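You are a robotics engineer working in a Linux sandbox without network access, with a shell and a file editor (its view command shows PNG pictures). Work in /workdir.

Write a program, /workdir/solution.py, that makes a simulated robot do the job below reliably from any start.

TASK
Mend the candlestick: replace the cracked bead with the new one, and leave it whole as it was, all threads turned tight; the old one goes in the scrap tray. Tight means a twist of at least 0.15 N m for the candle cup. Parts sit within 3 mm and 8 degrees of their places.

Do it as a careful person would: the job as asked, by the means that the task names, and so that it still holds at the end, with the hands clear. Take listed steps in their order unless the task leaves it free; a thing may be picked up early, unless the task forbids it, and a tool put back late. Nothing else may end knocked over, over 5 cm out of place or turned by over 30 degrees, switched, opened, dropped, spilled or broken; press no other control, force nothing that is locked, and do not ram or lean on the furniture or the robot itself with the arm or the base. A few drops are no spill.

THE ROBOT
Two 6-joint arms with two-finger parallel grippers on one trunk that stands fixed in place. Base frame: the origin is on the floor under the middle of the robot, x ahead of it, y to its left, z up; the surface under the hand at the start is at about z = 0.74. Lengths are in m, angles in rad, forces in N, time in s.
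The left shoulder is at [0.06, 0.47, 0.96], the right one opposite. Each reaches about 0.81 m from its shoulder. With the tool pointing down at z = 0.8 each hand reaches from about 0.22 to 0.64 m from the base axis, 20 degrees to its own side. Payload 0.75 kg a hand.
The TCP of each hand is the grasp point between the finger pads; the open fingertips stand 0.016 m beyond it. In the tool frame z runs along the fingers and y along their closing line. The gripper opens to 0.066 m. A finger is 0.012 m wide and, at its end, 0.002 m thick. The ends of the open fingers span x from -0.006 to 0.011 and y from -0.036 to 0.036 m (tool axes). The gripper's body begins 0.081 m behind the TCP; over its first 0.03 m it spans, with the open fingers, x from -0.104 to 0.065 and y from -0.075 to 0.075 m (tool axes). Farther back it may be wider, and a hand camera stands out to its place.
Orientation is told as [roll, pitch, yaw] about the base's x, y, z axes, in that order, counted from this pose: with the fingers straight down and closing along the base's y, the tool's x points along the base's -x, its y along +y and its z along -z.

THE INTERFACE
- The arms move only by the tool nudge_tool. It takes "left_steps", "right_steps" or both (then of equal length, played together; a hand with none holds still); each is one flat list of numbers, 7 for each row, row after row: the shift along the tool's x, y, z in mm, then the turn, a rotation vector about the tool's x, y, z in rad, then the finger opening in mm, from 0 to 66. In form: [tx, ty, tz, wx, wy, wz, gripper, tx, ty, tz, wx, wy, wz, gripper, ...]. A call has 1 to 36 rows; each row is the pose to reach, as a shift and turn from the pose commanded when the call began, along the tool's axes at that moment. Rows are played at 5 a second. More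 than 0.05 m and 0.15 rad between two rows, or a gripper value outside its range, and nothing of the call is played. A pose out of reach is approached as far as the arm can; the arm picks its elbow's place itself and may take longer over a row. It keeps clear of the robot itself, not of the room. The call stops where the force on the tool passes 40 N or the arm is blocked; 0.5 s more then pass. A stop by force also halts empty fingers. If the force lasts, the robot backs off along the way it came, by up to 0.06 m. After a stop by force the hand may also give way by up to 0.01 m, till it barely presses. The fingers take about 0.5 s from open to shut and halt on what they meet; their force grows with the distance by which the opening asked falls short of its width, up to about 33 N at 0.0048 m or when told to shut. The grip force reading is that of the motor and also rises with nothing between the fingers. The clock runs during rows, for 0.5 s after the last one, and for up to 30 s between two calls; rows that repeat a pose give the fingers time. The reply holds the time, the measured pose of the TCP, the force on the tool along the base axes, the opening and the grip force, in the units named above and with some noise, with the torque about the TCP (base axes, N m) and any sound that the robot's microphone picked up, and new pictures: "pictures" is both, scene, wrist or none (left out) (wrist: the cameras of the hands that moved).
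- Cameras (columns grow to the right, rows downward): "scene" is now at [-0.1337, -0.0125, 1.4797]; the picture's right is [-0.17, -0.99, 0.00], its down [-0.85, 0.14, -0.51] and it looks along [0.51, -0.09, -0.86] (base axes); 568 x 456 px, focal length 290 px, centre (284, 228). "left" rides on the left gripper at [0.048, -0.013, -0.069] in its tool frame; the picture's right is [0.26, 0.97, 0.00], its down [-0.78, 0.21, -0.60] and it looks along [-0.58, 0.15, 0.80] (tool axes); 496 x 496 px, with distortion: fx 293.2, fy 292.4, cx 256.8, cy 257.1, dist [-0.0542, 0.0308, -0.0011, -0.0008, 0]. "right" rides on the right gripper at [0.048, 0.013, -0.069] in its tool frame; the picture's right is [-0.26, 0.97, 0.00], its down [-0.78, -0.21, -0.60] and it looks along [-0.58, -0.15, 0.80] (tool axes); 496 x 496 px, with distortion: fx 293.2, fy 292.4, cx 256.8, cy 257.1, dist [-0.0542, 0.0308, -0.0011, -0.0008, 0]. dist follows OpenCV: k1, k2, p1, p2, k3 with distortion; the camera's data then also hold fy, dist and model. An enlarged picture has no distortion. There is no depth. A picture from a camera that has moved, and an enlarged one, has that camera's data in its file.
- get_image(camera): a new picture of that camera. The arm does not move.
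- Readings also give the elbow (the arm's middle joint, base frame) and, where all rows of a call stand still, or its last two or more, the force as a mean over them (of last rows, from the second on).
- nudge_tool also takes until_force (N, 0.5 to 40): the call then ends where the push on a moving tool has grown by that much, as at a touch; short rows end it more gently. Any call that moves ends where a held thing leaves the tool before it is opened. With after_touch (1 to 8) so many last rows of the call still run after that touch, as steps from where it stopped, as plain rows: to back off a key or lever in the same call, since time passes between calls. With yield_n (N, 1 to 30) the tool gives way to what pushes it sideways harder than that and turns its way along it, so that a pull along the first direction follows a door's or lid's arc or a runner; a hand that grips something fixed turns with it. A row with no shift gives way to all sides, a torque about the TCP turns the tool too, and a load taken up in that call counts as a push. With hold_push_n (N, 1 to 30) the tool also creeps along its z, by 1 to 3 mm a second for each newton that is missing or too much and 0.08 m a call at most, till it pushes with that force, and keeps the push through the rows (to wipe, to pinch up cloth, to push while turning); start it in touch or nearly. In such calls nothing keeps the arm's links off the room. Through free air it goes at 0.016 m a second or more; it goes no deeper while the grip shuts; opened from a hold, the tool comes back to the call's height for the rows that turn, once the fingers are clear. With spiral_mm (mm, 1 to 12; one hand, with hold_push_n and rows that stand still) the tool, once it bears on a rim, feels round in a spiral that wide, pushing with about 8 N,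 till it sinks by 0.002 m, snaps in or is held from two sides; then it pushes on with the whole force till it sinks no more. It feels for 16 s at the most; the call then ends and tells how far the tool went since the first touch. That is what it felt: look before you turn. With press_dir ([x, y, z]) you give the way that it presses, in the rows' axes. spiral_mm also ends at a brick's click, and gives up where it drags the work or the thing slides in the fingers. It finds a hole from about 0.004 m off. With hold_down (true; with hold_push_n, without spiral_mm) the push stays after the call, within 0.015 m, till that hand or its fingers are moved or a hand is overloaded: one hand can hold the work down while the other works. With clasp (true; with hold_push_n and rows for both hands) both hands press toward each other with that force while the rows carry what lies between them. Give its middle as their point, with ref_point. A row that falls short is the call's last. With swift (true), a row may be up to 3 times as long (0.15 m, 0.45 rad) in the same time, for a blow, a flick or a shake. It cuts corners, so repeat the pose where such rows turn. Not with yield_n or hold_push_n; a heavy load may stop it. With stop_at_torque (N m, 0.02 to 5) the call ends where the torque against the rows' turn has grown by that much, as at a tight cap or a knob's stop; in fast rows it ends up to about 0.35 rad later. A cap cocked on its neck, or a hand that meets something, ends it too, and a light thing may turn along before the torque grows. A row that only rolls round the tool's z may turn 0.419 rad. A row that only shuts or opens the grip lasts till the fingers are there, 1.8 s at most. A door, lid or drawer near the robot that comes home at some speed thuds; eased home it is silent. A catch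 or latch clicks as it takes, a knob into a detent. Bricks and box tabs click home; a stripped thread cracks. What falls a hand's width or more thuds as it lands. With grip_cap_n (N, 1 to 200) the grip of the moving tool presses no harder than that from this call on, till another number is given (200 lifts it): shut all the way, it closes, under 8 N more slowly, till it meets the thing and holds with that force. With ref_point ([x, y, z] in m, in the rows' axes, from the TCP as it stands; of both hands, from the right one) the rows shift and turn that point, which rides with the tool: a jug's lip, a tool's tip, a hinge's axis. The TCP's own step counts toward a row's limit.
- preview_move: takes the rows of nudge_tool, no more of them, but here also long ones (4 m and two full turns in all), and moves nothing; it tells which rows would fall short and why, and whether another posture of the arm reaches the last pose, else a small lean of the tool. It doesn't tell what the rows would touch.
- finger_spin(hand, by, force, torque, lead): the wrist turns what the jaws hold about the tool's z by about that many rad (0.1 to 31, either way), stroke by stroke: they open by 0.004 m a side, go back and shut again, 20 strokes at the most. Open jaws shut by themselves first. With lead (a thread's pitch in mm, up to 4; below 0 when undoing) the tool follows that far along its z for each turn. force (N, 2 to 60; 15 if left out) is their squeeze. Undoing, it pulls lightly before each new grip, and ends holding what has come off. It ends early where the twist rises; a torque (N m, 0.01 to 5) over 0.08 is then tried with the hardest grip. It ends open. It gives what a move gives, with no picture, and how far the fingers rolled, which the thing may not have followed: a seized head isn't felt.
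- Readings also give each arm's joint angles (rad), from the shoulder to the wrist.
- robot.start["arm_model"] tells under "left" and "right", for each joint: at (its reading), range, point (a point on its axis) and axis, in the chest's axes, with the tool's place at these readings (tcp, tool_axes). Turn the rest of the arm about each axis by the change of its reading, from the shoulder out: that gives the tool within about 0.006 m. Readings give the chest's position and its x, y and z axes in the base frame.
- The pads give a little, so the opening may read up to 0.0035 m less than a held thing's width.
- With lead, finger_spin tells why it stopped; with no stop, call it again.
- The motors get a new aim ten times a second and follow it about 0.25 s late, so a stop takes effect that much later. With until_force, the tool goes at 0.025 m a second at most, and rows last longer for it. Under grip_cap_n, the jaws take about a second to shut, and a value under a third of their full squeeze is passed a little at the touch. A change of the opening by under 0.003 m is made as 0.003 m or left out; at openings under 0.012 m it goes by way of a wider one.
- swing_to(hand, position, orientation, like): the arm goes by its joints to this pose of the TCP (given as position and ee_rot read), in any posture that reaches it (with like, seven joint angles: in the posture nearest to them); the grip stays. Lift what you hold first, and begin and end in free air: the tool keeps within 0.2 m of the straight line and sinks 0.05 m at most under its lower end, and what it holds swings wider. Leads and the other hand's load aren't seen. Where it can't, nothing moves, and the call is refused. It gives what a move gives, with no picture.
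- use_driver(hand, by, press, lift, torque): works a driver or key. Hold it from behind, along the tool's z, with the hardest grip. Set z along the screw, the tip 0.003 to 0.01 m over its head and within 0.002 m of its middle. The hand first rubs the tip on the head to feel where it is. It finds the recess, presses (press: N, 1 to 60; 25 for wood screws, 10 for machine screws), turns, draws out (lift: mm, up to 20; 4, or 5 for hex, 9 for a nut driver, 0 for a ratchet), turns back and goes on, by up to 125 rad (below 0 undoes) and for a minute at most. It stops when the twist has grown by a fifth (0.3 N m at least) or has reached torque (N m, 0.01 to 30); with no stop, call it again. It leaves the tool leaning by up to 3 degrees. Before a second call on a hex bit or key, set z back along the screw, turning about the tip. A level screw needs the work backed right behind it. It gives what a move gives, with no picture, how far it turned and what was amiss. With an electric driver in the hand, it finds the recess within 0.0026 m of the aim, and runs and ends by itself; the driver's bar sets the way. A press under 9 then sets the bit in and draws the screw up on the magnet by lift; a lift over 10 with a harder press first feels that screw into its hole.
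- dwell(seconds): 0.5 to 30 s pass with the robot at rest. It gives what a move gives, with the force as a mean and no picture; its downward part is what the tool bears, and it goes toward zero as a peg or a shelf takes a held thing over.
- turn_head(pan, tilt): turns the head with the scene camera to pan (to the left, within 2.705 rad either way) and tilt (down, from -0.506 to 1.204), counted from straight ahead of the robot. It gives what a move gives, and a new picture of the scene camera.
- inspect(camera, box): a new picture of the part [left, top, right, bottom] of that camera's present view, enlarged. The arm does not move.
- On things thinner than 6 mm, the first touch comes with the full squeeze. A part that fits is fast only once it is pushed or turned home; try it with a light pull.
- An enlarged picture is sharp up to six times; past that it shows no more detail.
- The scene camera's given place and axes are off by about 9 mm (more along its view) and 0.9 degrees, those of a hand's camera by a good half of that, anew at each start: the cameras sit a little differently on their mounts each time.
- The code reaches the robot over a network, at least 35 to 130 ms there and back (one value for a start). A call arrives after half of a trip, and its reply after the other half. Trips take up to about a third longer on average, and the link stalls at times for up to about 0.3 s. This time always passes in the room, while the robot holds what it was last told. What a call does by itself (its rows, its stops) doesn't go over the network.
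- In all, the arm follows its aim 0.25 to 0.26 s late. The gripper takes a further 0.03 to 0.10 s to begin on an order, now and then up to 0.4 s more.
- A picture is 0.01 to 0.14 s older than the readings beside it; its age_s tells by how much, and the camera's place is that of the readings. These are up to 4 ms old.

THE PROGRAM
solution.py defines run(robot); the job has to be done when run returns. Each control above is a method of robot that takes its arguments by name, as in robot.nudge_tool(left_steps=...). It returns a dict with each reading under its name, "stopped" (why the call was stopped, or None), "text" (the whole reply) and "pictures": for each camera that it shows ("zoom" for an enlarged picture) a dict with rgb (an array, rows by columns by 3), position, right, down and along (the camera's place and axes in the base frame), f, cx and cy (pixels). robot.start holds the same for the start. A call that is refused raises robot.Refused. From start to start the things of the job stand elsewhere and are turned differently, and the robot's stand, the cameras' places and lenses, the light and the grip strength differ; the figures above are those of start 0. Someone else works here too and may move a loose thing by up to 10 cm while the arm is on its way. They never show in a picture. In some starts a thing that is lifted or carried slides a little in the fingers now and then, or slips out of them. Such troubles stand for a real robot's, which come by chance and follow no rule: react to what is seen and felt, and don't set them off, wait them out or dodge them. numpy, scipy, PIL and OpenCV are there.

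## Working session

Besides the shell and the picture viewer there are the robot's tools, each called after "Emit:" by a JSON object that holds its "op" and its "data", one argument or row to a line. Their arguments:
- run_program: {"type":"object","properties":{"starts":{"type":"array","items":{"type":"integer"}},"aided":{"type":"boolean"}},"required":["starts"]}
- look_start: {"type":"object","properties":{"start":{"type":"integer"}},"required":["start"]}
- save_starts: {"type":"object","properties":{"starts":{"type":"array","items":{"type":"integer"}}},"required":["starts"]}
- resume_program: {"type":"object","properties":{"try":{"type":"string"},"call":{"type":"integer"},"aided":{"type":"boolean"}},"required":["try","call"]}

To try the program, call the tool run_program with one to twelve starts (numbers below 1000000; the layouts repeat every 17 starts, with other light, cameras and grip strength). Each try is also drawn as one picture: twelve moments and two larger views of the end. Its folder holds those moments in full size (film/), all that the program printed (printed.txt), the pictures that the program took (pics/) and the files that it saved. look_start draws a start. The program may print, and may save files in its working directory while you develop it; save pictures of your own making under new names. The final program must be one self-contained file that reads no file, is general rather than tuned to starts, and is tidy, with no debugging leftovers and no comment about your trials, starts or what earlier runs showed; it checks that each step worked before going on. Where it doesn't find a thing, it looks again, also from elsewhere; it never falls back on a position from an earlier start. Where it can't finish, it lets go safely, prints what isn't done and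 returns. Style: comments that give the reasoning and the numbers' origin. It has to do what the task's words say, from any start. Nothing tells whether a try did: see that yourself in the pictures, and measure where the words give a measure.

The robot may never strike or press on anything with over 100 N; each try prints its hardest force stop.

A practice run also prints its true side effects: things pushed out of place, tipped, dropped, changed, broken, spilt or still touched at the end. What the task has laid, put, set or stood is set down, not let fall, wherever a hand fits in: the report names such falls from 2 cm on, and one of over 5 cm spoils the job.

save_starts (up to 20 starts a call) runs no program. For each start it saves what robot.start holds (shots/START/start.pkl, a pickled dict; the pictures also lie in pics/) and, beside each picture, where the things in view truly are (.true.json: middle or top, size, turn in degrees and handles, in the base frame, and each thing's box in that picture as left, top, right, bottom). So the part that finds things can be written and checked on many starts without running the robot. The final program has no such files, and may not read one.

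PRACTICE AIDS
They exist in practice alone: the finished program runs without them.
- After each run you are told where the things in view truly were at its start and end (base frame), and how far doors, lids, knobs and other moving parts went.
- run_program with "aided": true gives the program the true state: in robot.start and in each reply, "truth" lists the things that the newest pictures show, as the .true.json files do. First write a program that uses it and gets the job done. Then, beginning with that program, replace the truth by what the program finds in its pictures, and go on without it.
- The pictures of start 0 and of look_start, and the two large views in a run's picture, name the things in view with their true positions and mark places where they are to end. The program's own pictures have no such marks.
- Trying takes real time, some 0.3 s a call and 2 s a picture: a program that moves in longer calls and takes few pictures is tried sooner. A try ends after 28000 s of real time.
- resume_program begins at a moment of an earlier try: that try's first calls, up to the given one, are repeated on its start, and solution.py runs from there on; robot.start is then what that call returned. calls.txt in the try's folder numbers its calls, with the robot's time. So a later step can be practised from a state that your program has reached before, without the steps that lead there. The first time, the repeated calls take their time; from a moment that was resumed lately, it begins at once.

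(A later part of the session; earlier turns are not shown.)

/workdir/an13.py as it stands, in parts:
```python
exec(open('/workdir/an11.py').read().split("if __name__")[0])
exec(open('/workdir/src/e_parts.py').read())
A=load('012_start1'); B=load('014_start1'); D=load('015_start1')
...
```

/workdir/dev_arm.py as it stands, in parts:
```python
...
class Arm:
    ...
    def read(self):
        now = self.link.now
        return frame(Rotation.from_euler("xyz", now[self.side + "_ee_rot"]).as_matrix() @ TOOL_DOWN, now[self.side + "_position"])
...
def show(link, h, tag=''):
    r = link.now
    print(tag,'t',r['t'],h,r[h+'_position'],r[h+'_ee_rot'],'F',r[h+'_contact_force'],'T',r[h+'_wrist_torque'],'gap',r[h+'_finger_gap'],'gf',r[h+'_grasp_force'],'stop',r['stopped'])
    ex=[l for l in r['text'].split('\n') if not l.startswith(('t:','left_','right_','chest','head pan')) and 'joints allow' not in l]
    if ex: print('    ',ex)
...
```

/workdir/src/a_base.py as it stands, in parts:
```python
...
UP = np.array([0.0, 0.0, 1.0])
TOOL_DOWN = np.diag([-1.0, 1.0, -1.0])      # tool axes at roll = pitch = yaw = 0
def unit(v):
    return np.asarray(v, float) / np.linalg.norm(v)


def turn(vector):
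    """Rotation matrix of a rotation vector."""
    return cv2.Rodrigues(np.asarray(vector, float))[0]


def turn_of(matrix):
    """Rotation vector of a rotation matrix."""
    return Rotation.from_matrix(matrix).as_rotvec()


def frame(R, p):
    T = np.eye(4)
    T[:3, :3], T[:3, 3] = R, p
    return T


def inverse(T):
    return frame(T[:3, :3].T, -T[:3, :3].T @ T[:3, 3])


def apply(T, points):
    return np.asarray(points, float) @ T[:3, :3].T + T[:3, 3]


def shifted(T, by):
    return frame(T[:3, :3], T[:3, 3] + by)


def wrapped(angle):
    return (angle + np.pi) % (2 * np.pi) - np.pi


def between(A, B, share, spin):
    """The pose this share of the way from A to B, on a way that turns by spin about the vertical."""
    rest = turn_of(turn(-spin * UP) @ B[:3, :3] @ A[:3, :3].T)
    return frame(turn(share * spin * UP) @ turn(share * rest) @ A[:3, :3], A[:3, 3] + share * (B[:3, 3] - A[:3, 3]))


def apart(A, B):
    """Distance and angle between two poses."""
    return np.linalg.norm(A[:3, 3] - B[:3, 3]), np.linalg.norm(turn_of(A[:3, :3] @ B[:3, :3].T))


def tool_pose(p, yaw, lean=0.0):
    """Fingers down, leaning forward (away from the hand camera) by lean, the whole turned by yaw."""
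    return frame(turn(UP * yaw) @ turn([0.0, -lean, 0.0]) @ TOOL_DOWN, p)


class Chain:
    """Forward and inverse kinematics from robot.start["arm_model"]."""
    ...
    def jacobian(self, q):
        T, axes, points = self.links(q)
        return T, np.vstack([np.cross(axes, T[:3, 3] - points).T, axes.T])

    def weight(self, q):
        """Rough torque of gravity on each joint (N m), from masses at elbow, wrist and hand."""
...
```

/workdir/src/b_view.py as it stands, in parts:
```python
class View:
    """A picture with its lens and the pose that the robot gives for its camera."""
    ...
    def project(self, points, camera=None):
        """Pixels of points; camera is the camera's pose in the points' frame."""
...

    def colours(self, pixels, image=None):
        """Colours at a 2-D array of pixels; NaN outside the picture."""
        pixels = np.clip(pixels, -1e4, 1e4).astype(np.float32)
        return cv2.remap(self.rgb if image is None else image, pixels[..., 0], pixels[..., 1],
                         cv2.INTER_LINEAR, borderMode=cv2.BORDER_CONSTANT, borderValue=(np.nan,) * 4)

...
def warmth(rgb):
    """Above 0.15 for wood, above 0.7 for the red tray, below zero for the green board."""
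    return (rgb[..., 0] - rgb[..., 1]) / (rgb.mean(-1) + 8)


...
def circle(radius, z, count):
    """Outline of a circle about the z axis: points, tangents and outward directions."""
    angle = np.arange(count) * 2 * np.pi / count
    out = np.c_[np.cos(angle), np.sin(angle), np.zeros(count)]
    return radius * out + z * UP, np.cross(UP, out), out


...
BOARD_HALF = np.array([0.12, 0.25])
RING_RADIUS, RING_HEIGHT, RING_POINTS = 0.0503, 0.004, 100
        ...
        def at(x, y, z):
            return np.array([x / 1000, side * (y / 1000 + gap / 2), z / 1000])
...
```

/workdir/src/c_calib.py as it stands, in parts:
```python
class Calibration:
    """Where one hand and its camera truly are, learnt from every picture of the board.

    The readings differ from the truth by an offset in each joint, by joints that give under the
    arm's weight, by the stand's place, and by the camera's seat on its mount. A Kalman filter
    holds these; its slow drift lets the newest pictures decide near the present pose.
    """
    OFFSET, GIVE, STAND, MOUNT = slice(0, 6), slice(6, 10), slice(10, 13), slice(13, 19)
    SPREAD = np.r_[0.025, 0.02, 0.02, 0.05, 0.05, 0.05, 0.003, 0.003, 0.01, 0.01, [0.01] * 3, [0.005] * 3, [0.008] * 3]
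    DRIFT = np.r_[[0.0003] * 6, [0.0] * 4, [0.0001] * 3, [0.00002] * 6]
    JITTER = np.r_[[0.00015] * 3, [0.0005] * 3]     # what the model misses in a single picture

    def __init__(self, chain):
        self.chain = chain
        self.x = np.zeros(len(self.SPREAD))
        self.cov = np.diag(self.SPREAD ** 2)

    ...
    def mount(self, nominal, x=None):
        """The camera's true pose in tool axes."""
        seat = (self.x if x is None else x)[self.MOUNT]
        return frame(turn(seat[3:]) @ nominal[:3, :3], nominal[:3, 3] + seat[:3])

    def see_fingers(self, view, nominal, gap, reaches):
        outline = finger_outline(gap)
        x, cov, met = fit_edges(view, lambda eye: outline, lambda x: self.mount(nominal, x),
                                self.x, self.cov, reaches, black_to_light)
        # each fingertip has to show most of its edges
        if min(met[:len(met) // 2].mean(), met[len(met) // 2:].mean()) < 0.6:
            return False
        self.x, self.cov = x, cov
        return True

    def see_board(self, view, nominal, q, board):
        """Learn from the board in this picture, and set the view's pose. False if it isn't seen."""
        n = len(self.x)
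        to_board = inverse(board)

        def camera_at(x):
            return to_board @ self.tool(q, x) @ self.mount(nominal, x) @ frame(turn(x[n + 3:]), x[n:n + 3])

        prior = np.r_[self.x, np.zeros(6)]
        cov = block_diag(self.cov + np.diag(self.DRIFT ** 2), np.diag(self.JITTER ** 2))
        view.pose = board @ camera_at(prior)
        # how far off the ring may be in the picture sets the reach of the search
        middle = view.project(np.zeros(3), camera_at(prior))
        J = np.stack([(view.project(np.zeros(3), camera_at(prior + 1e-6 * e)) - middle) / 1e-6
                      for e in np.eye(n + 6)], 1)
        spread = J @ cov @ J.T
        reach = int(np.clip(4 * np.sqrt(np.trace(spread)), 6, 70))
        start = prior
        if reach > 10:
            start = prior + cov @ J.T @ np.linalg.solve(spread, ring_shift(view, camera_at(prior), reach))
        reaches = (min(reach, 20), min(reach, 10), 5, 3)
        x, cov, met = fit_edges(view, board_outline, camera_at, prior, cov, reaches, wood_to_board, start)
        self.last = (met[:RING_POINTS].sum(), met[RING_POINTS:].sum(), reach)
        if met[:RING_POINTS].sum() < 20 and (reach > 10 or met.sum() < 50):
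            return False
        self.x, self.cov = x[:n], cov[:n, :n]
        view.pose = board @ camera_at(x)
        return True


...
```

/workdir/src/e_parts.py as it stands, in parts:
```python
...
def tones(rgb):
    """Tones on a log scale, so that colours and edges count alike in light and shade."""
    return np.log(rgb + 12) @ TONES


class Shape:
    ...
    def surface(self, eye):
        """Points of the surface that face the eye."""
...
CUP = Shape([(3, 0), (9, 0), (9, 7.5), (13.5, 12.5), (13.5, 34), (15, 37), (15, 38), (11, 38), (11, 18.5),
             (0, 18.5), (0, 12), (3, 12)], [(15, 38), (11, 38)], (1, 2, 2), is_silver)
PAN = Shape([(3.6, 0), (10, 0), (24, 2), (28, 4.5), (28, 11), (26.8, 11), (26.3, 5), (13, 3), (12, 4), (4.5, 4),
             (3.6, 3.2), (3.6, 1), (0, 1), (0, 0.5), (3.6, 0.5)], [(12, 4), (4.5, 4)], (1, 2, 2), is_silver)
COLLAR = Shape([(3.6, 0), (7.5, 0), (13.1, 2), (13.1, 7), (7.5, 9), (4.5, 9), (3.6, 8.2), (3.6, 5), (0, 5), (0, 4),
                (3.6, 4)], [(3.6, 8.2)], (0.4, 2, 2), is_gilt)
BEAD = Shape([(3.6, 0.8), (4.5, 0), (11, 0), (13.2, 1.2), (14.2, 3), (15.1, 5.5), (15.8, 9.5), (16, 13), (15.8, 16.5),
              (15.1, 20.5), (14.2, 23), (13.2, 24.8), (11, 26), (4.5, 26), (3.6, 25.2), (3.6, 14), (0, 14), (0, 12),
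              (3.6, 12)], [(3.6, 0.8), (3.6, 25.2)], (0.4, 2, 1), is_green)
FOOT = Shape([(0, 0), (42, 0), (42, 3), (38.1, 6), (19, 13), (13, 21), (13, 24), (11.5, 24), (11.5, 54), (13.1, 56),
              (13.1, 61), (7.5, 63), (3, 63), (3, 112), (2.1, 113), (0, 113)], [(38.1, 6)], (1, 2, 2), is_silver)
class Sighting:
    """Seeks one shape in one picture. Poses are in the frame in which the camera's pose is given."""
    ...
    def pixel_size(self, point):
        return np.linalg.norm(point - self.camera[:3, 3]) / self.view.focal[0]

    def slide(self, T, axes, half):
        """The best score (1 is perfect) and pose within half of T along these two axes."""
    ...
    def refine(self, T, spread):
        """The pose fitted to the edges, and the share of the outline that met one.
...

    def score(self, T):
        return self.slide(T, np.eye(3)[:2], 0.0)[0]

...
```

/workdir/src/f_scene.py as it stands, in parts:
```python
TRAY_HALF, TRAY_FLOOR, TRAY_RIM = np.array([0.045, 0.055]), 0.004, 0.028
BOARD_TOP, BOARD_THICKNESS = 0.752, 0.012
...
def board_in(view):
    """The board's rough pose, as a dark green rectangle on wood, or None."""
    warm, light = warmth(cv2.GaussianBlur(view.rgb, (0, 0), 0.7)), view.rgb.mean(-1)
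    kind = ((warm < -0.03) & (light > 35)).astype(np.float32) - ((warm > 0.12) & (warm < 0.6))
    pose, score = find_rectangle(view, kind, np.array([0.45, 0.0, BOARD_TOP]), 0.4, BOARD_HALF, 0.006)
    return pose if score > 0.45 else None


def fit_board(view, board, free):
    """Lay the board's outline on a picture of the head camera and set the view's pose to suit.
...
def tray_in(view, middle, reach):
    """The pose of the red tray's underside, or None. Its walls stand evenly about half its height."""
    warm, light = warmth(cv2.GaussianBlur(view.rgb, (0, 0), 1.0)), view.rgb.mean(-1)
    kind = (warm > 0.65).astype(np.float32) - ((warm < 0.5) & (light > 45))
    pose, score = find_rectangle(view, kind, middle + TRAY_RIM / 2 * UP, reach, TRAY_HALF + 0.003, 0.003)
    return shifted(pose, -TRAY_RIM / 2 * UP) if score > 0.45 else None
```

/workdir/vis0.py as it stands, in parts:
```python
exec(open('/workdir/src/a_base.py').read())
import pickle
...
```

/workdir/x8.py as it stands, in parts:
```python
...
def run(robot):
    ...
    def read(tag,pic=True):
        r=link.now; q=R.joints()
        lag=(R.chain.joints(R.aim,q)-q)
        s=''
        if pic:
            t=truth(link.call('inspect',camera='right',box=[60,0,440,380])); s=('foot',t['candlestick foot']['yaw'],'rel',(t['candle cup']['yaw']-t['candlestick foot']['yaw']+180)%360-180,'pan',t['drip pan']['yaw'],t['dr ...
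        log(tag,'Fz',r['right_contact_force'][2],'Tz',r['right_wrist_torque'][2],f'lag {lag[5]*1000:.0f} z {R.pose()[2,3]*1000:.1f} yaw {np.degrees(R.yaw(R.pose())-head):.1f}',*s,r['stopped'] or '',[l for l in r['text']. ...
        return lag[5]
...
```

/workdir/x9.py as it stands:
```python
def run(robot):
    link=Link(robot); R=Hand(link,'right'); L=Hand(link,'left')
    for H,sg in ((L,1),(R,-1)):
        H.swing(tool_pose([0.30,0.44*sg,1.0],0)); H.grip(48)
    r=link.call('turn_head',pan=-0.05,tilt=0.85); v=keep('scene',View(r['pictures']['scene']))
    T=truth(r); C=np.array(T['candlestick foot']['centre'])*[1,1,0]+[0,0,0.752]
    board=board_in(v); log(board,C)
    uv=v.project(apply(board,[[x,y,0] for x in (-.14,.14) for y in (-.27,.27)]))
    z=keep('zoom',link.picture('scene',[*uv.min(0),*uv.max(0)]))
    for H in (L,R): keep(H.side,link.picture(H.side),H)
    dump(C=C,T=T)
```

View /workdir/m.png

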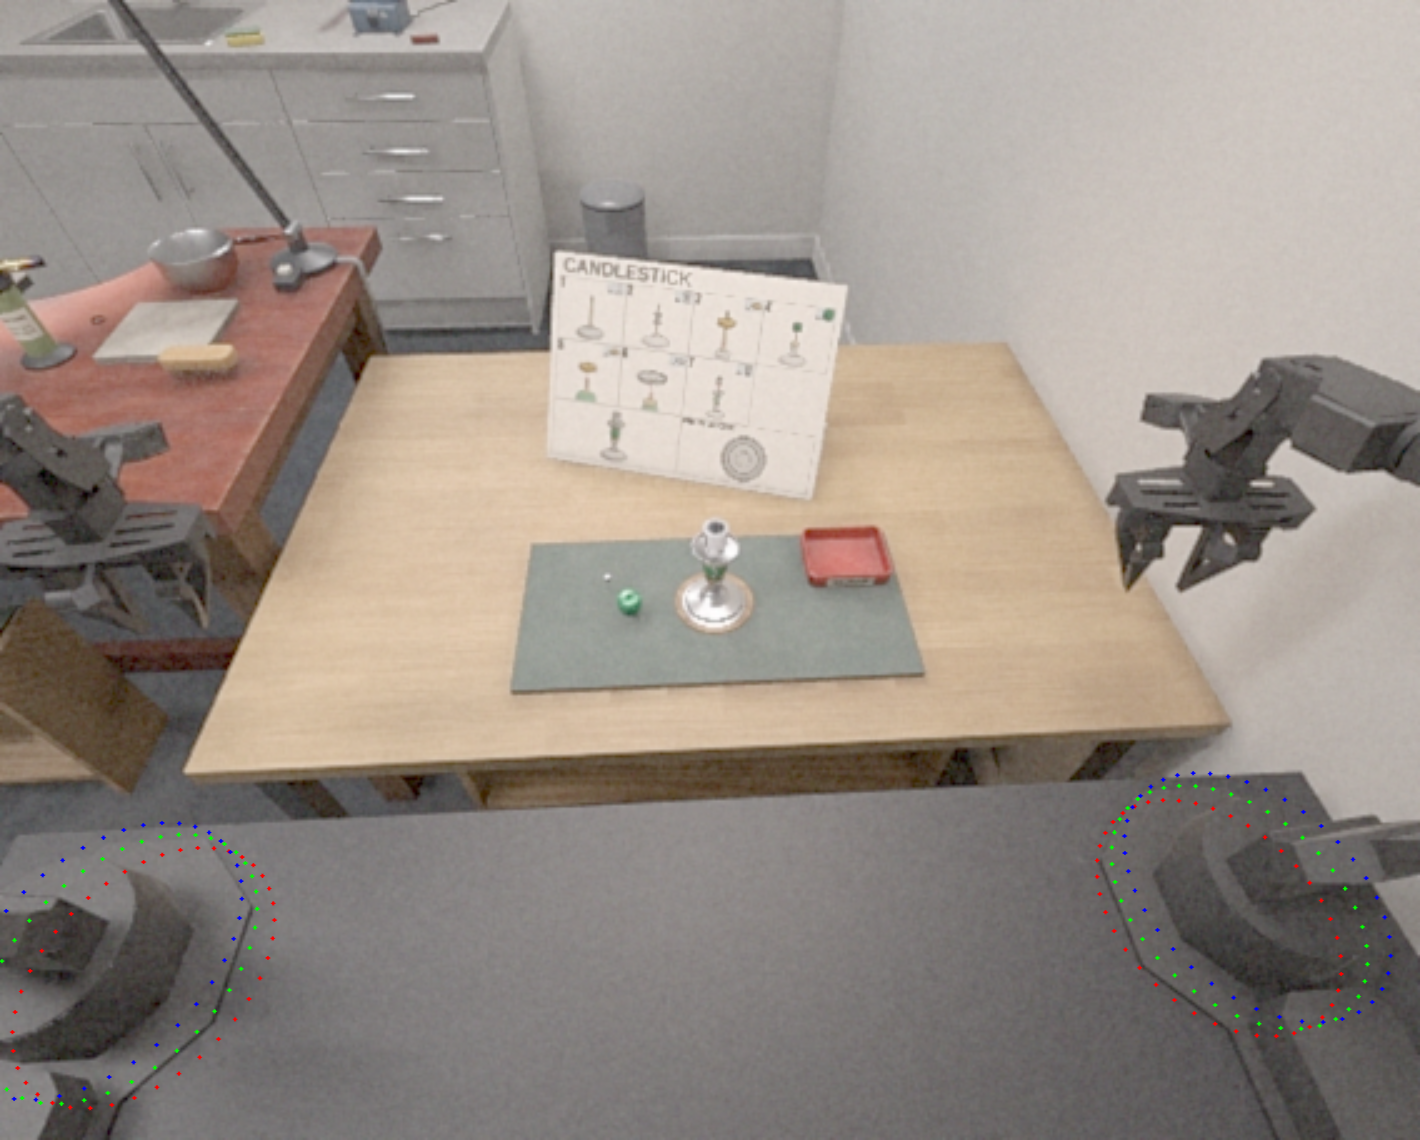

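```bash
cd /workdir && python3 - <<'E'
s=open('src/f_scene.py').read()
s=s.replace('''    warm, light = warmth(cv2.GaussianBlur(view.rgb, (0, 0), 0.7)), view.rgb.mean(-1)
    kind = ((warm < -0.03) & (light > 35)).astype(np.float32) - ((warm > 0.12) & (warm < 0.6))
''','''    kind = np.clip((0.08 - warmth(cv2.GaussianBlur(view.rgb, (0, 0), 0.7))) / 0.14, -1, 1)
''').replace("return pose if score > 0.45 else None","return pose if score > 0.35 else None")
s=s.replace('''    """The pose of the red tray's underside, or None. Its walls stand evenly about half its height."""''','''    """The pose of the red tray's underside, or None. Its red outline is mostly that of its rim."""''')
s=s.replace("middle + TRAY_RIM / 2 * UP","middle + 0.85 * TRAY_RIM * UP").replace("-TRAY_RIM / 2 * UP","-0.85 * TRAY_RIM * UP")
open('src/f_scene.py','w').write(s)
s=open('src/c_calib.py').read()
s=s.replace("0.01, 0.01, [0.01] * 3, [0.005] * 3","0.01, 0.01, 0.015, 0.015, 0.008,\n                   [0.005] * 3")
s=s.replace("        self.last = (met[:RING_POINTS].sum(), met[RING_POINTS:].sum(), reach)\n","")
open('src/c_calib.py','w').write(s)
E
cat > src/d_hand.py <<'E'


class Trouble(Exception):
    """The job can't go on."""


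class Setback(Exception):
    """A step went wrong, and may be tried anew."""


class Link:
    """The robot, with its newest readings."""

    def __init__(self, robot):
        self.robot, self.now = robot, robot.start

    def call(self, control, **arguments):
        reply = getattr(self.robot, control)(**arguments)
        if "right_position" in reply:
            self.now = reply
        return reply

    def picture(self, camera, box=None):
        if box is None:
            return View(self.call("get_image", camera=camera)["pictures"][camera])
        return View(self.call("inspect", camera=camera, box=[int(b) for b in box])["pictures"]["zoom"])


class Hand:
    """Moves one hand to true poses, in spite of its soft and sticking joints.

    A joint rests anywhere within a band around its sagged command: it moves only once the command
    leads by the band's half width. So each row is worked out in joint space, with that lead added
    in the direction each joint has to go. Middle and width of each band are learnt on the way.
    """
    SAG = np.array([0, 0.003, 0.003, 0, 0, 0])                          # rad per N m of weight
    HALF_BAND = np.array([0.003, 0.014, 0.006, 0.002, 0.002, 0.002])    # rad, measured in slow sweeps
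    SCATTER = np.array([0.0015, 0.003, 0.004, 0.002, 0.003, 0.002])     # rad, where a joint comes to rest
    STIFFNESS = np.array([43, 265, 227, 10.4, 37, 8])                   # N m per rad, from lag against torque

    def __init__(self, link, side):
        self.link, self.side = link, side
        self.chain = Chain(link.robot.start, side)
        self.calibration = Calibration(self.chain)
        self.aim = self.reading()       # the pose last commanded, in the robot's own terms
        self.aim_is_known = False       # not at the start, nor after a stop
        self.opening = min(66.0, 1000 * self.gap())
        self.band = np.c_[np.zeros(6), self.HALF_BAND]
        self.band_cov = np.array([np.diag([(1.5 * s) ** 2, (0.25 * h) ** 2])
                                  for s, h in zip(self.SCATTER, self.HALF_BAND)])
        self.fingers_seen = 0
        self.part = self.held = None    # what it holds, and that part's pose in tool axes
        self.aside = tool_pose([0.30, 0.40 if side == "left" else -0.40, 1.0], 0.0)

    def value(self, name):
        return self.link.now[f"{self.side}_{name}"]

    def gap(self):
        return self.value("finger_gap")

    def reading(self):
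        return frame(Rotation.from_euler("xyz", self.value("ee_rot")).as_matrix() @ TOOL_DOWN, self.value("position"))

    def joints(self):
        """Joint angles; worked back from the pose, which is read more finely than they are."""
        coarse = np.array(self.value("joint angles"))[self.chain.used]
        fine = self.chain.joints(self.reading(), coarse)
        return coarse if fine is None else fine

    def pose(self):
        return self.calibration.tool(self.joints())

    def heading(self, point):
        """The direction from the shoulder to this point: at that yaw the wrist's roll is in its middle."""
        return np.arctan2(*(point - self.chain.shoulder)[1::-1])

    def twist(self, T):
        """How far a pose is turned about the vertical from its heading."""
        return wrapped(np.arctan2(-T[0, 1], T[1, 1]) - self.heading(T[:3, 3]))

    def room(self, q):
        """Radians to spare before a joint's stop, a stretched elbow or a straight wrist, where the arm fails."""
        return min(q[2] - 0.25, q[4] - 0.15, (q - self.chain.range[:, 0]).min(), (self.chain.range[:, 1] - q).min())

    def strain(self, T):
        """0 for a pose that the arm takes with ease, up to 1 at its limits, and infinite beyond."""
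        chain, q = self.chain, self.chain.at.copy()
        q[0] += chain.axes[0, 2] * (self.heading(T[:3, 3]) - self.heading(chain.tool[:3, 3]))
        q[5] += chain.axes[5, 2] * (self.twist(T) - self.twist(chain.tool))
        q = self.calibration.joints(T, q)
        if q is None or self.room(q) < 0.1:
            return np.inf
        return max(0.0, (0.5 - self.room(q)) / 0.4) ** 2

    def command_for(self, q, lead):
        """The pose to command so that the joints rest at q; lead runs from -1 to 1 across each band."""
        return self.chain.pose(q - self.SAG * self.chain.weight(q) - self.band[:, 0] + lead * self.band[:, 1])

    def play(self, aims, **options):
        """Send commanded poses as rows: 36 in a call, and under 0.05 m and 0.15 rad apart."""
        poses = [self.aim]
        for aim in aims:
            last = poses[-1]
            distance, angle = apart(last, aim)
            count = int(max(distance / 0.045, angle / 0.14)) + 1
            poses += [between(last, aim, (k + 1) / count, 0.0) for k in range(count)]
        for first in range(1, len(poses), 36):
            batch, rows = poses[first:first + 36], []
            for aim in batch:
                step = inverse(self.aim) @ aim
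                rows += [*(1000 * step[:3, 3]), *turn_of(step[:3, :3]), self.opening]
            reply = self.link.call("nudge_tool", **{f"{self.side}_steps": [float(v) for v in rows]}, **options)
            self.aim = batch[-1]
            distance, angle = apart(self.aim, self.reading())
            if reply["stopped"] or distance > 0.05 or angle > 0.2:
                self.aim, self.aim_is_known = self.command_for(self.joints(), 0), False
                raise Setback(f"the {self.side} arm stopped short ({reply['stopped']})")

    def swing(self, goal):
        """A move in free air. As it names its goal outright, the command is known after it."""
        rpy = Rotation.from_matrix(goal[:3, :3] @ TOOL_DOWN.T).as_euler("xyz")
        self.link.call("swing_to", hand=self.side, position=[float(v) for v in goal[:3, 3]],
                       orientation=[float(v) for v in rpy])
        self.aim, self.aim_is_known = goal, True

    def line(self, goals, stride):
        """Poses, row by row, on straight lines through these goals. The wrist rolls through its middle."""
        poses = [self.pose()]
        for goal in goals:
            start = poses[-1]
            spin = self.twist(goal) - self.twist(start) + self.heading(goal[:3, 3]) - self.heading(start[:3, 3])
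            distance, angle = apart(start, between(start, goal, 0.1, spin))
            rows = int(np.ceil(10 * max(distance / stride, angle / 0.11, 0.001)))
            poses += [between(start, goal, (row + 1) / rows, spin) for row in range(rows)]
        return poses[1:]

    def route(self, poses):
        """Joint readings from here along these poses, or None if the arm can't follow them."""
        route = [self.joints()]
        least = min(0.0, self.room(route[0]) - 0.05)
        for pose in poses:
            q = self.calibration.joints(pose, route[-1])
            if q is None or self.room(q) < least or np.abs(q - route[-1]).max() > 0.35:
                return None
            route.append(q)
        return np.array(route)

    def move(self, *goals, stride=0.02, free=True):
        """Go through these true poses. With free, nothing is touched, so the miss teaches the bands."""
        route = self.route(self.line(goals, stride))
        if route is None:
            raise Setback(f"the {self.side} arm can't reach its goal")
        ways, way, mark = [], np.zeros(6), route[0]
        for q in route[1:]:
            moves = np.abs(q - mark) > 0.0006       # a joint with less to go is left where it sticks
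            way, mark = np.where(moves, np.sign(q - mark), way), np.where(moves, q, mark)
            ways.append(way)
        # first take up the bands, and at the end go back toward their middles, where the arm stays put
        aims = [self.command_for(route[0], 0.7 * ways[0])]
        aims += [self.command_for(q, way) for q, way in zip(route[1:], ways)]
        self.play(aims + [aims[-1], self.command_for(route[-1], 0.3 * way)])
        if free:
            self.learn_bands(self.joints() - route[-1], way, np.abs(route[-1] - route[0])[:5].max())

    def learn_bands(self, miss, way, travel):
        for j in range(6):
            cov = self.band_cov[j] + np.diag([0.03 + 2 * travel ** 2, 0.002]) * self.SCATTER[j] ** 2
            if way[j]:
                seen = np.array([1.0, -way[j]])
                gain = cov @ seen / (seen @ cov @ seen + self.SCATTER[j] ** 2)
                self.band[j] += gain * np.clip(miss[j], -4 * self.SCATTER[j], 4 * self.SCATTER[j])
                cov = cov - np.outer(gain, seen @ cov)
            self.band_cov[j] = cov

    def miss(self, goal):
        """Sideways and upward distance (m) and angle (rad) from the goal."""
        now = self.pose()
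        off = now[:3, 3] - goal[:3, 3]
        return np.hypot(off[0], off[1]), off[2], apart(now, goal)[1]

    def settle(self, goal, sideways, upright, stride=0.01):
        """Move and correct until the hand rests about this near the goal; the demand eases as tries go by."""
        for tries in range(8):
            self.move(goal, stride=stride)
            across, up, angle = self.miss(goal)
            if max(across / sideways, abs(up) / upright, angle / 0.01) < 1 + 0.15 * tries:
                return

    def press(self, goal, newtons):
        """Bear down with about this force on something that keeps the hand just short of the goal."""
        q = self.calibration.joints(goal, self.joints())
        give = self.chain.jacobian(q)[1].T @ np.r_[-newtons * UP, np.zeros(3)] / self.STIFFNESS
        aim = self.command_for(q + give, np.sign(give) * [0, 1, 1, 0, 1, 0])
        self.play([between(self.aim, aim, share, 0.0) for share in (0.25, 0.5, 0.75, 1, 1)])

    def grip(self, opening, force=None):
        """Set the opening (mm); with force (N), the squeeze is held to that."""
        self.opening = opening
        self.play([self.aim] * 2, **({} if force is None else {"grip_cap_n": force}))

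    def look(self, board):
        """A picture from this hand's camera, with its true pose and its true seat on the hand."""
        view = self.link.picture(self.side)
        nominal = inverse(self.reading()) @ view.given
        if self.fingers_seen < 2 and self.part is None and self.gap() > 0.03:
            self.fingers_seen += self.calibration.see_fingers(view, nominal, self.gap())
        view.sees_board = self.calibration.see_board(view, nominal, self.joints(), board)
        view.mount = self.calibration.mount(nominal)
        return view
E
sed -i 's/def see_fingers(self, view, nominal, gap, reaches):/def see_fingers(self, view, nominal, gap):/; s/self.x, self.cov, reaches, black_to_light)/self.x, self.cov, (40, 25, 12, 6, 3), black_to_light)/' src/c_calib.py
cat > src/g_bench.py <<'E'


ROD, LOOSE, TRAY, HELD, LOST = "on the rod", "on the bench", "in the tray", "held", "lost"
ROD_TIP = 0.113         # above the board
FINGERTIP = 0.016       # beyond the TCP
PAD_MIDDLE, PAD_HALF = 0.003, 0.0055        # the pads' middle line lies this far along the tool's x


class Part:
    """A part of the candlestick, and where it is."""

    def __init__(self, name, shape, width, seat, tips, depth):
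        self.name, self.shape, self.width = name, shape, width
        self.seat = seat            # height of its underside above the board when it is on the rod
        self.tips = tips            # the fingertips stay this far above its underside,
        self.depth = depth          # and reach this far past the point that they squeeze
        self.opening = min(66.0, 1000 * width + 15)
        self.place, self.pose = ROD, None       # its origin is in its underside, z along its axis

    def grasp(self, lean):
        """Its pose in tool axes when it stands upright and is taken with this lean."""
        height = self.tips + self.depth * np.cos(lean) + PAD_HALF * abs(np.sin(lean))
        return inverse(tool_pose(height * UP, 0.0, lean) @ frame(np.eye(3), [-PAD_MIDDLE, 0, self.depth - FINGERTIP]))

    def middle(self):
        return apply(self.pose, self.shape.height / 2 * UP)


@functools.lru_cache
def gripper_points(opening):
    """Points on the fingers, the underside of the gripper's body and the camera, in tool axes."""
    def sheet(x_from, x_to, y_from, y_to, z, step):
        xs, ys = (np.linspace(a, b, int((b - a) / step) + 2) for a, b in ((x_from, x_to), (y_from, y_to)))
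        return [(x, y, z) for x in xs for y in ys]

    points = sheet(-104, 65, -75, 75, -81, 6) + sheet(30, 70, -35, 35, -60, 6)
    for back in range(0, 97, 6):    # a finger widens toward the body as its edges do in the pictures
        for x, y, z in sheet(-2 - back / 3, 9 + back / 6, back / 12, 2 + 0.42 * back, 16 - back, 6):
            points += [(x, opening / 2 + y, z), (x, -opening / 2 - y, z)]
    return np.array(points) / 1000


class Block:
    """Something in the way: an upright block with rounded corners, solid from its top down."""

    def __init__(self, pose, top, radius=0.0, half=(0.0, 0.0)):
        self.pose, self.top, self.radius, self.half = pose, top, radius, np.array(half)

    def across(self, points):
        """How far these points lie outside it, seen from above."""
        beyond = np.abs((points - self.pose[:3, 3]) @ self.pose[:3, :2]) - self.half
        return np.linalg.norm(np.maximum(beyond, 0), axis=-1) + np.minimum(beyond.max(-1), 0) - self.radius

    def gap(self, points):
        across, above = self.across(points), points[:, 2] - self.top
        return (np.hypot(np.maximum(across, 0), np.maximum(above, 0)) + np.minimum(np.maximum(across, above), 0)).min()


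def upright(point):
    return frame(np.eye(3), point)


class Bench:
    """What stands where, as last seen, and how a hand gets about among it."""

    def __init__(self):
        self.board = self.tray = self.foot = None
        # widths as the fingers read them; seats as measured in pictures from the side
        self.cup = Part("candle cup", CUP, 0.027, 0.102, 0.016, 0.010)
        self.pan = Part("drip pan", PAN, 0.056, 0.098, 0.002, 0.0055)
        self.collar = Part("upper collar", COLLAR, 0.0265, 0.089, 0.002, 0.0025)
        self.old_bead = Part("cracked bead", BEAD, 0.032, 0.063, 0.004, 0.009)
        self.new_bead = Part("new bead", BEAD, 0.032, 0.063, 0.004, 0.009)
        self.parts = [self.cup, self.pan, self.collar, self.old_bead, self.new_bead]
        self.steadying = []         # blocks for the hand that holds the foot

    def on_axis(self, height):
        return self.foot[:3, 3] + height * UP

    def floors(self):
        """The surfaces that things stand on: table, board and the tray's floor."""
        return [Block(self.board, BOARD_TOP - BOARD_THICKNESS, half=(2.0, 2.0)),
                Block(self.board, BOARD_TOP, half=BOARD_HALF), Block(self.tray, BOARD_TOP + TRAY_FLOOR, half=TRAY_HALF)]

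    def levels(self, point, within=0.0):
        """The heights at which something may stand within this distance of the point."""
        heights = []
        for floor in self.floors():
            outside = floor.across(point)
            if outside <= within:
                heights = [floor.top] + (heights if outside > -within else [])
        return heights

    def blocks(self, but=None):
        """Everything that stands on those surfaces, and the robot's own deck."""
        blocks = [Block(self.foot, BOARD_TOP + top, radius) for radius, top in
                  ((RING_RADIUS, 0.007), (0.03, 0.014), (0.014, 0.063), (0.003, ROD_TIP))]
        for part in self.parts:
            if part is not but and part.place in (ROD, LOOSE, TRAY):
                tilt = np.hypot(*part.pose[:2, 2])
                radius = np.hypot(part.shape.radius, tilt * part.shape.height / 2)
                top = part.middle()[2] + abs(part.pose[2, 2]) * part.shape.height / 2 + tilt * part.shape.radius
                blocks.append(Block(upright(part.middle()), top, radius))
        for x, y in ((1, 0), (-1, 0), (0, 1), (0, -1)):
            wall = self.tray @ upright([x * TRAY_HALF[0], y * TRAY_HALF[1], 0])
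            blocks.append(Block(wall, BOARD_TOP + TRAY_RIM, 0.003, TRAY_HALF * [abs(y), abs(x)]))
        blocks.append(Block(self.board @ upright([0.044, 0.141, 0]), BOARD_TOP + 0.01, 0.005))   # the board's steel pin
        blocks.append(Block(np.eye(4), 0.836, half=(0.18, 0.6)))
        return blocks + self.steadying

    def crowding(self, tool, opening, part=None):
        """0 if the gripper has 2 cm to spare around it at this pose, and infinite if it touches something."""
        points = apply(tool, gripper_points(opening))
        gaps = np.array([block.gap(points) for block in self.blocks(but=part)])
        if min(gaps.min(), *(floor.gap(points) for floor in self.floors())) < 0.0005:
            return np.inf
        return (np.maximum(1 - gaps / 0.02, 0) ** 2).sum()

    def rise(self, part, point):
        """How far the hand goes up from a part at this point, so that either passes over the other or the rod."""
        if point[2] > BOARD_TOP + 0.04:
            return max(BOARD_TOP + ROD_TIP - point[2], part.shape.height - part.tips) + 0.012
        return max(part.shape.height, TRAY_RIM) + 0.012

    def stance(self, hand, part, held, point):
        """The best pose of the hand with the part standing at this point, after its cost."""
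        best = (np.inf, None)
        for twist in sorted(np.arange(-2.4, 2.5, 0.3), key=abs):
            cost = 0.15 * abs(twist)
            tool = frame(turn((hand.heading(point) + twist) * UP), point) @ inverse(held)
            if cost < best[0]:
                cost += self.crowding(tool, part.opening, part)
            if cost < best[0]:
                cost += hand.strain(shifted(tool, self.rise(part, point) * UP))
            if cost < best[0]:
                cost += hand.strain(tool)
            if cost < best[0]:
                best = (cost, tool)
        return best

    def parking(self, hand, part, held):
        """The best pose of the hand for standing the part on a free spot of the board, after its cost.

        The spots lie on the robot's side of the rod, where the right hand reaches them well.
        """
        blocks, spots, best = self.blocks(but=part), [], (np.inf, None)
        for x in np.arange(part.shape.radius + 0.012 - BOARD_HALF[0], 0.04, 0.02):
            for y in np.arange(part.shape.radius + 0.012 - BOARD_HALF[1], 0.15, 0.02):
                point = apply(self.board, [x, y, 0])
                gaps = np.array([block.across(point) for block in blocks]) - part.shape.radius
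                if gaps.min() > 0.015:
                    far = np.linalg.norm(point - apply(self.board, [-0.07, -0.12, 0]))
                    spots.append((3 * far + (np.maximum(1 - gaps / 0.045, 0) ** 2).sum(), tuple(point)))
        for cost, point in sorted(spots):
            if cost < best[0]:
                more, tool = self.stance(hand, part, held, np.array(point))
                if cost + more < best[0]:
                    best = (cost + more, tool)
        return best

    def target(self, hand, part, held, place):
        """The best pose of the hand for leaving the part at this place, after its cost."""
        if place == LOOSE:
            return self.parking(hand, part, held)
        point = self.on_axis(part.seat) if place == ROD else self.tray[:3, 3] + TRAY_FLOOR * UP
        return self.stance(hand, part, held, point)

    def travel(self, hand, goal):
        """Take the hand to this pose by the lowest way that keeps 15 mm from everything."""
        points = gripper_points(max(hand.opening, round(1000 * hand.gap())))
        if hand.part is not None:
            rims = [circle(hand.part.shape.radius, z, 16)[0] for z in (0.0, hand.part.shape.height)]
            points = np.vstack([points, apply(hand.held, np.vstack(rims))])
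        blocks = self.blocks() + self.floors()

        def gaps(tool):
            moved = apply(tool, points)
            return np.array([block.gap(moved) for block in blocks])

        def raised(tool, height, pull):
            """Far out, the arm gains height only by drawing in."""
            lift = max(height - tool[2, 3], 0.0)
            return shifted(tool, lift * (UP - pull * turn(hand.heading(tool[:3, 3]) * UP)[:, 0]))

        start = hand.pose()
        least = np.minimum(np.minimum(gaps(start), gaps(goal)) - 0.002, 0.015)
        for height in min(start[2, 3], goal[2, 3]) + np.arange(0, 0.26, 0.02):
            for pull in (0.0, 0.4, 0.8):
                way = [raised(start, height, pull), raised(goal, height, pull), goal]
                line = hand.line(way, 0.015)
                if all((gaps(pose) >= least).all() for pose in line) and hand.route(line) is not None:
                    return hand.move(*way)
        raise Setback(f"the {hand.side} hand finds no free way")

    def spot(self, view, part, middle, radius):
        """The pose of a part that stands within radius of middle in this picture, or None."""
        sighting, found = Sighting(view, view.pose, part.shape), []
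        half = min(radius, 16 * sighting.pixel_size(middle))
        count = int(np.ceil((radius - half) / (2 * half)))
        for x, y in itertools.product(2 * half * np.arange(-count, count + 1), repeat=2):
            for level in self.levels(middle + [x, y, 0], half + 0.005):
                point = np.r_[middle[:2] + [x, y], level]
                if np.hypot(x, y) < radius + half and view.shows(point + part.shape.height / 2 * UP, 16):
                    found.append(sighting.slide(upright(point), np.eye(3)[:2], half))
        for _, pose in sorted(found, key=lambda match: -match[0])[:6]:
            pose, met = sighting.refine(pose, [0.003, 0.003, 0.0005, 0.005, 0.005])
            stands = min(abs(level - pose[2, 3]) for level in self.levels(pose[:3, 3], 0.005)) < 0.003
            if stands and sighting.convinces(pose, met) and not self.mistaken(view, part, pose):
                return upright(pose[:3, 3])
        return None

    def mistaken(self, view, part, pose):
        """Whether the other bead or the lower collar lies on the line of sight to this pose."""
        twins = [other.middle() for other in self.parts
                 if other is not part and other.shape is part.shape and other.place in (ROD, LOOSE, TRAY)]
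        if part is self.collar:
            twins.append(self.on_axis(0.0585))
        eye = view.pose[:3, 3]
        sight = unit(apply(pose, part.shape.height / 2 * UP) - eye)
        return any(np.linalg.norm(np.cross(twin - eye, sight)) < 0.8 * part.shape.radius for twin in twins)

    def see_foot(self, view):
        """Update the foot's place within its ring. Returns how far it is lifted, or None if it isn't seen."""
        sighting = Sighting(view, view.pose, FOOT)
        pose, met = sighting.refine(self.foot, [0.001, 0.001, 0.0003, 0.002, 0.002])
        if met < 0.25:      # the pan and cup hide over half of its outline
            return None
        self.foot = upright(np.r_[pose[:2, 3], BOARD_TOP])
        return 0.0

    def see_on_rod(self, view, part, height):
        """The pose of a part that is on the rod at about this height, or None."""
        sighting = Sighting(view, view.pose, part.shape)
        _, pose = sighting.slide(upright(self.on_axis(height)), np.eye(3)[:2], 0.003)
        pose, met = sighting.refine(pose, [0.001, 0.001, 0.001, 0.005, 0.005])
        return upright(pose[:3, 3]) if sighting.convinces(pose, met) else None
E
python3 - <<'E'
s=open('/workdir/src/e_parts.py').read()
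a=s.index("    def score(self"); 
s=s[:a]+'''    def convinces(self, T, met):
        """Whether the shape is there. Score and share add up to 1.2 or more for a real part, and under 1 by chance."""
        points = apply(T, self.shape.surface(apply(inverse(T), self.camera[:3, 3])))
        colours = self.view.colours(self.view.project(points, self.camera)[None])[0]
        colours = colours[~np.isnan(colours[:, 0])]
        return len(colours) > 0 and self.shape.fits_colour(np.median(tones(colours), 0)) \\
            and self.slide(T, np.eye(3)[:2], 0.0)[0] + met > 1.05
'''
open('/workdir/src/e_parts.py','w').write(s)
s=open('/workdir/src/b_view.py').read()
s=s.replace('''    def colours(self''','''    def shows(self, point, margin):
        """Whether this point is in the picture, or within margin pixels of it."""
        pixel = self.project(point)
        return (pixel > -margin).all() and (pixel < np.array(self.rgb.shape[1::-1]) + margin).all()

    def colours(self''')
open('/workdir/src/b_view.py','w').write(s)
s=open('/workdir/src/a_base.py').read()
s="import functools\nimport itertools\n\n"+s
open('/workdir/src/a_base.py','w').write(s)
E
cat > src/h_job.py <<'E'


PITCH = 0.001           # of the cup's thread, which is four turns long
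CUP_FREE = 0.106        # the cup's underside when it rests on top of its thread
CUP_GRIP = 0.032        # the TCP above that underside while the cup is turned
CARRY_FORCE, SPIN_FORCE, FULL_FORCE = 15, 10, 200


class Job:
    """The steps of the repair."""

    def __init__(self, robot):
        self.link, self.bench = Link(robot), Bench()
        self.right, self.left = Hand(self.link, "right"), Hand(self.link, "left")
        self.busy = None        # the hand that is over the board

    # Looking about

    def overview(self):
        """An enlarged picture of the board from the head camera, or None. The hands have to be aside."""
        bench = self.bench
        view = self.link.picture("scene")
        board = board_in(view) if bench.board is None else bench.board
        if board is None:
            return None
        corners = view.project(apply(board, [[x, y, 0] for x in (-0.2, 0.2) for y in (-0.33, 0.33)]))
        view = self.link.picture("scene", np.clip([corners.min(0), corners.max(0)], 0, view.rgb.shape[1::-1]).ravel())
        board = fit_board(view, board, free=bench.board is None)
        if board is None:
            return None
        if bench.board is None:
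            bench.board = board
        return view

    def survey(self):
        """Find board, tray and new bead. The board's pose as seen here is the frame for all that follows."""
        bench = self.bench
        for hand in (self.left, self.right):
            hand.swing(hand.aside)
            hand.grip(48)
        for pan, tilt in ((-0.05, 0.85), (-0.3, 0.95), (0.3, 0.95), (0.0, 0.65)):
            self.link.call("turn_head", pan=pan, tilt=tilt)
            view = self.overview()
            if view is not None:
                bench.tray = tray_in(view, bench.board[:3, 3], 0.33)
                if bench.tray is not None:
                    break
        else:
            raise Trouble("the board with the scrap tray isn't to be seen")
        bench.foot = upright(bench.board[:3, 3])
        for part in bench.parts:
            part.pose = upright(bench.on_axis(part.seat))
        bench.new_bead.place = LOST
        self.note(bench.new_bead, bench.spot(view, bench.new_bead, bench.board[:3, 3], 0.33))

    def note(self, part, pose):
        """Record where a part was seen standing, if it was."""
        if pose is not None:
            part.pose = pose
            part.place = TRAY if self.bench.floors()[2].across(part.middle()) < 0 else LOOSE
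        return pose is not None

    def look(self, hand):
        """A picture from the hand. Loose parts that someone has moved are followed as far as it shows them."""
        bench, view = self.bench, hand.look(self.bench.board)
        for part in bench.parts:
            part.seen = False
            if part.place in (LOOSE, TRAY) and view.shows(part.middle(), 100):
                part.seen = any(self.note(part, bench.spot(view, part, part.pose[:3, 3], radius))
                                for radius in (0.008, 0.11))
        return view

    def use(self, hand):
        """Only one hand works over the board at a time; the other waits aside."""
        if self.busy not in (None, hand):
            self.bench.travel(self.busy, self.busy.aside)
        self.busy = hand

    def viewpoint(self, hand, point, twist, lean, height):
        """Go to the nearest pose at this height from which the hand's camera faces the point."""
        yaw = hand.heading(point) + twist
        for back in np.arange(0.06, 0.4, 0.02):
            goal = tool_pose(np.r_[point[:2], BOARD_TOP + height] - back * turn(yaw * UP)[:, 0], yaw, lean)
            if hand.strain(goal) < 0.3 and self.bench.crowding(goal, hand.opening) == 0:
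                self.bench.travel(hand, goal)
                return True
        return False

    def calibrate(self, hand):
        """Look at the ring from several sides, until the hand's true pose is known."""
        self.use(hand)
        seen = 0
        for twist, lean, height in ((0, 0, 0.24), (0.7, 0, 0.21), (-0.7, 0, 0.21), (0, 0.3, 0.19),
                                    (0.35, 0.15, 0.27), (-0.35, 0.3, 0.23), (1.0, 0.3, 0.2), (-1.0, 0.15, 0.25)):
            if self.viewpoint(hand, self.bench.foot[:3, 3], twist, lean, height):
                seen += hand.look(self.bench.board).sees_board
            if seen >= 4 and hand.fingers_seen:
                return
        raise Trouble(f"the {hand.side} hand's camera doesn't make out the board and its fingers")

    def search(self, part):
        """Look for a lost part: from above where it was, with the head camera, then along the board."""
        bench = self.bench
        last = part.pose[:3, 3]
        hand = self.busy or self.right
        self.use(hand)
        if self.viewpoint(hand, last, 0.0, 0.0, 0.17):
            view = hand.look(bench.board)
            height = CUP_FREE if part is bench.cup else part.seat
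            pose = bench.see_on_rod(view, part, height) if self.belongs_on_rod(part) else None
            if pose is not None:
                part.place, part.pose = ROD, pose
                return
            if self.note(part, bench.spot(view, part, last, 0.15)):
                return
        self.use(None)
        view = self.overview()
        if view is not None and self.note(part, bench.spot(view, part, bench.board[:3, 3], 0.4)):
            return
        for hand, y in ((self.right, -0.2), (self.right, -0.05), (self.left, 0.05), (self.left, 0.2)):
            self.use(hand)
            for x, twist in ((-0.1, 0.5), (0.1, -0.5)):
                point = apply(bench.board, [x, y, 0])
                if self.viewpoint(hand, point, twist, 0.0, 0.2):
                    if self.note(part, bench.spot(hand.look(bench.board), part, point, 0.2)):
                        return
        raise Trouble(f"the {part.name} isn't to be found")

    def belongs_on_rod(self, part):
        """Whether the rod carries just what goes under this part."""
        return len([other for other in self.bench.parts if other.place == ROD]) == \
            len({other.seat for other in self.bench.parts if other.seat < part.seat})

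    # Moving one part

    def bring(self, part, place):
        """Get a part to its place, whatever happens to it on the way."""
        setbacks = []
        while part.place != place:
            try:
                if part.place == LOST:
                    self.search(part)
                elif part.place == HELD:
                    self.put(self.busy, part, place)
                else:
                    self.pick(*self.plan(part, place), part)
            except Setback as setback:
                setbacks.append(setback)
                self.recover()
                if len(setbacks) >= 10:
                    raise Trouble(f"the {part.name} doesn't get {place}: {setback}")

    def recover(self):
        """After a setback: see whether the part is still held, and get the hand into free air."""
        hand = self.busy
        if hand is None:
            return
        part = hand.part
        if part is not None and not self.holds(hand, part):
            part.place, part.pose, hand.part = LOST, hand.pose() @ hand.held, None
            hand.grip(part.opening)
        now = hand.pose()
        near_rod = np.linalg.norm((now[:3, 3] - self.bench.foot[:3, 3])[:2]) < 0.03
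        for lift in np.arange(BOARD_TOP + (0.16 if near_rod else 0.07) - now[2, 3], 0.002, -0.005):
            if hand.route(hand.line([shifted(now, lift * UP)], 0.01)) is not None:
                hand.move(shifted(now, lift * UP), stride=0.006, free=False)
                break
        if not hand.aim_is_known:
            hand.swing(hand.aim)

    def holds(self, hand, part):
        """The pads give by up to 3.5 mm."""
        return part.width - 0.005 < hand.gap() < part.width + 0.003

    def plan(self, part, place):
        """The hand and grasp for taking the part to its place, else to a spot on the way."""
        for stop in (place, LOOSE):
            best = (np.inf,)
            for hand, bias in ((self.right, 0.0), (self.left, 0.3)):
                for lean in (0.0, 0.1, 0.2, 0.3, 0.4, 0.5, 0.6, -0.15, -0.3):
                    held, cost = part.grasp(lean), bias + 2 * abs(lean)
                    if cost < best[0]:
                        more, tool = self.bench.stance(hand, part, held, part.pose[:3, 3])
                        cost += more
                    if cost < best[0]:
                        cost += self.bench.target(hand, part, held, stop)[0]
                    if cost < best[0]:
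                        best = (cost, hand, held, tool)
            if best[0] < np.inf:
                return best[1:]
        raise Trouble(f"no hand gets at the {part.name}")

    def sight(self, hand, part):
        """Look at a part that is about to be taken. Returns how far it is from where it was thought to be."""
        before = part.pose[:3, 3]
        view = self.look(hand)
        if part.place == ROD:
            self.bench.see_foot(view)
            pose = self.bench.see_on_rod(view, part, before[2] - BOARD_TOP)
            part.seen = pose is not None
            if part.seen:
                part.pose = pose
        if not part.seen:
            part.place = LOST
            raise Setback("it isn't where it was")
        if np.linalg.norm(part.pose[:3, 3] - before) > 0.006:
            raise Setback("it has been moved")
        return part.pose[:3, 3] - before

    def pick(self, hand, held, tool, part):
        bench = self.bench
        self.use(hand)
        hand.opening = part.opening
        rise = bench.rise(part, part.pose[:3, 3]) * UP
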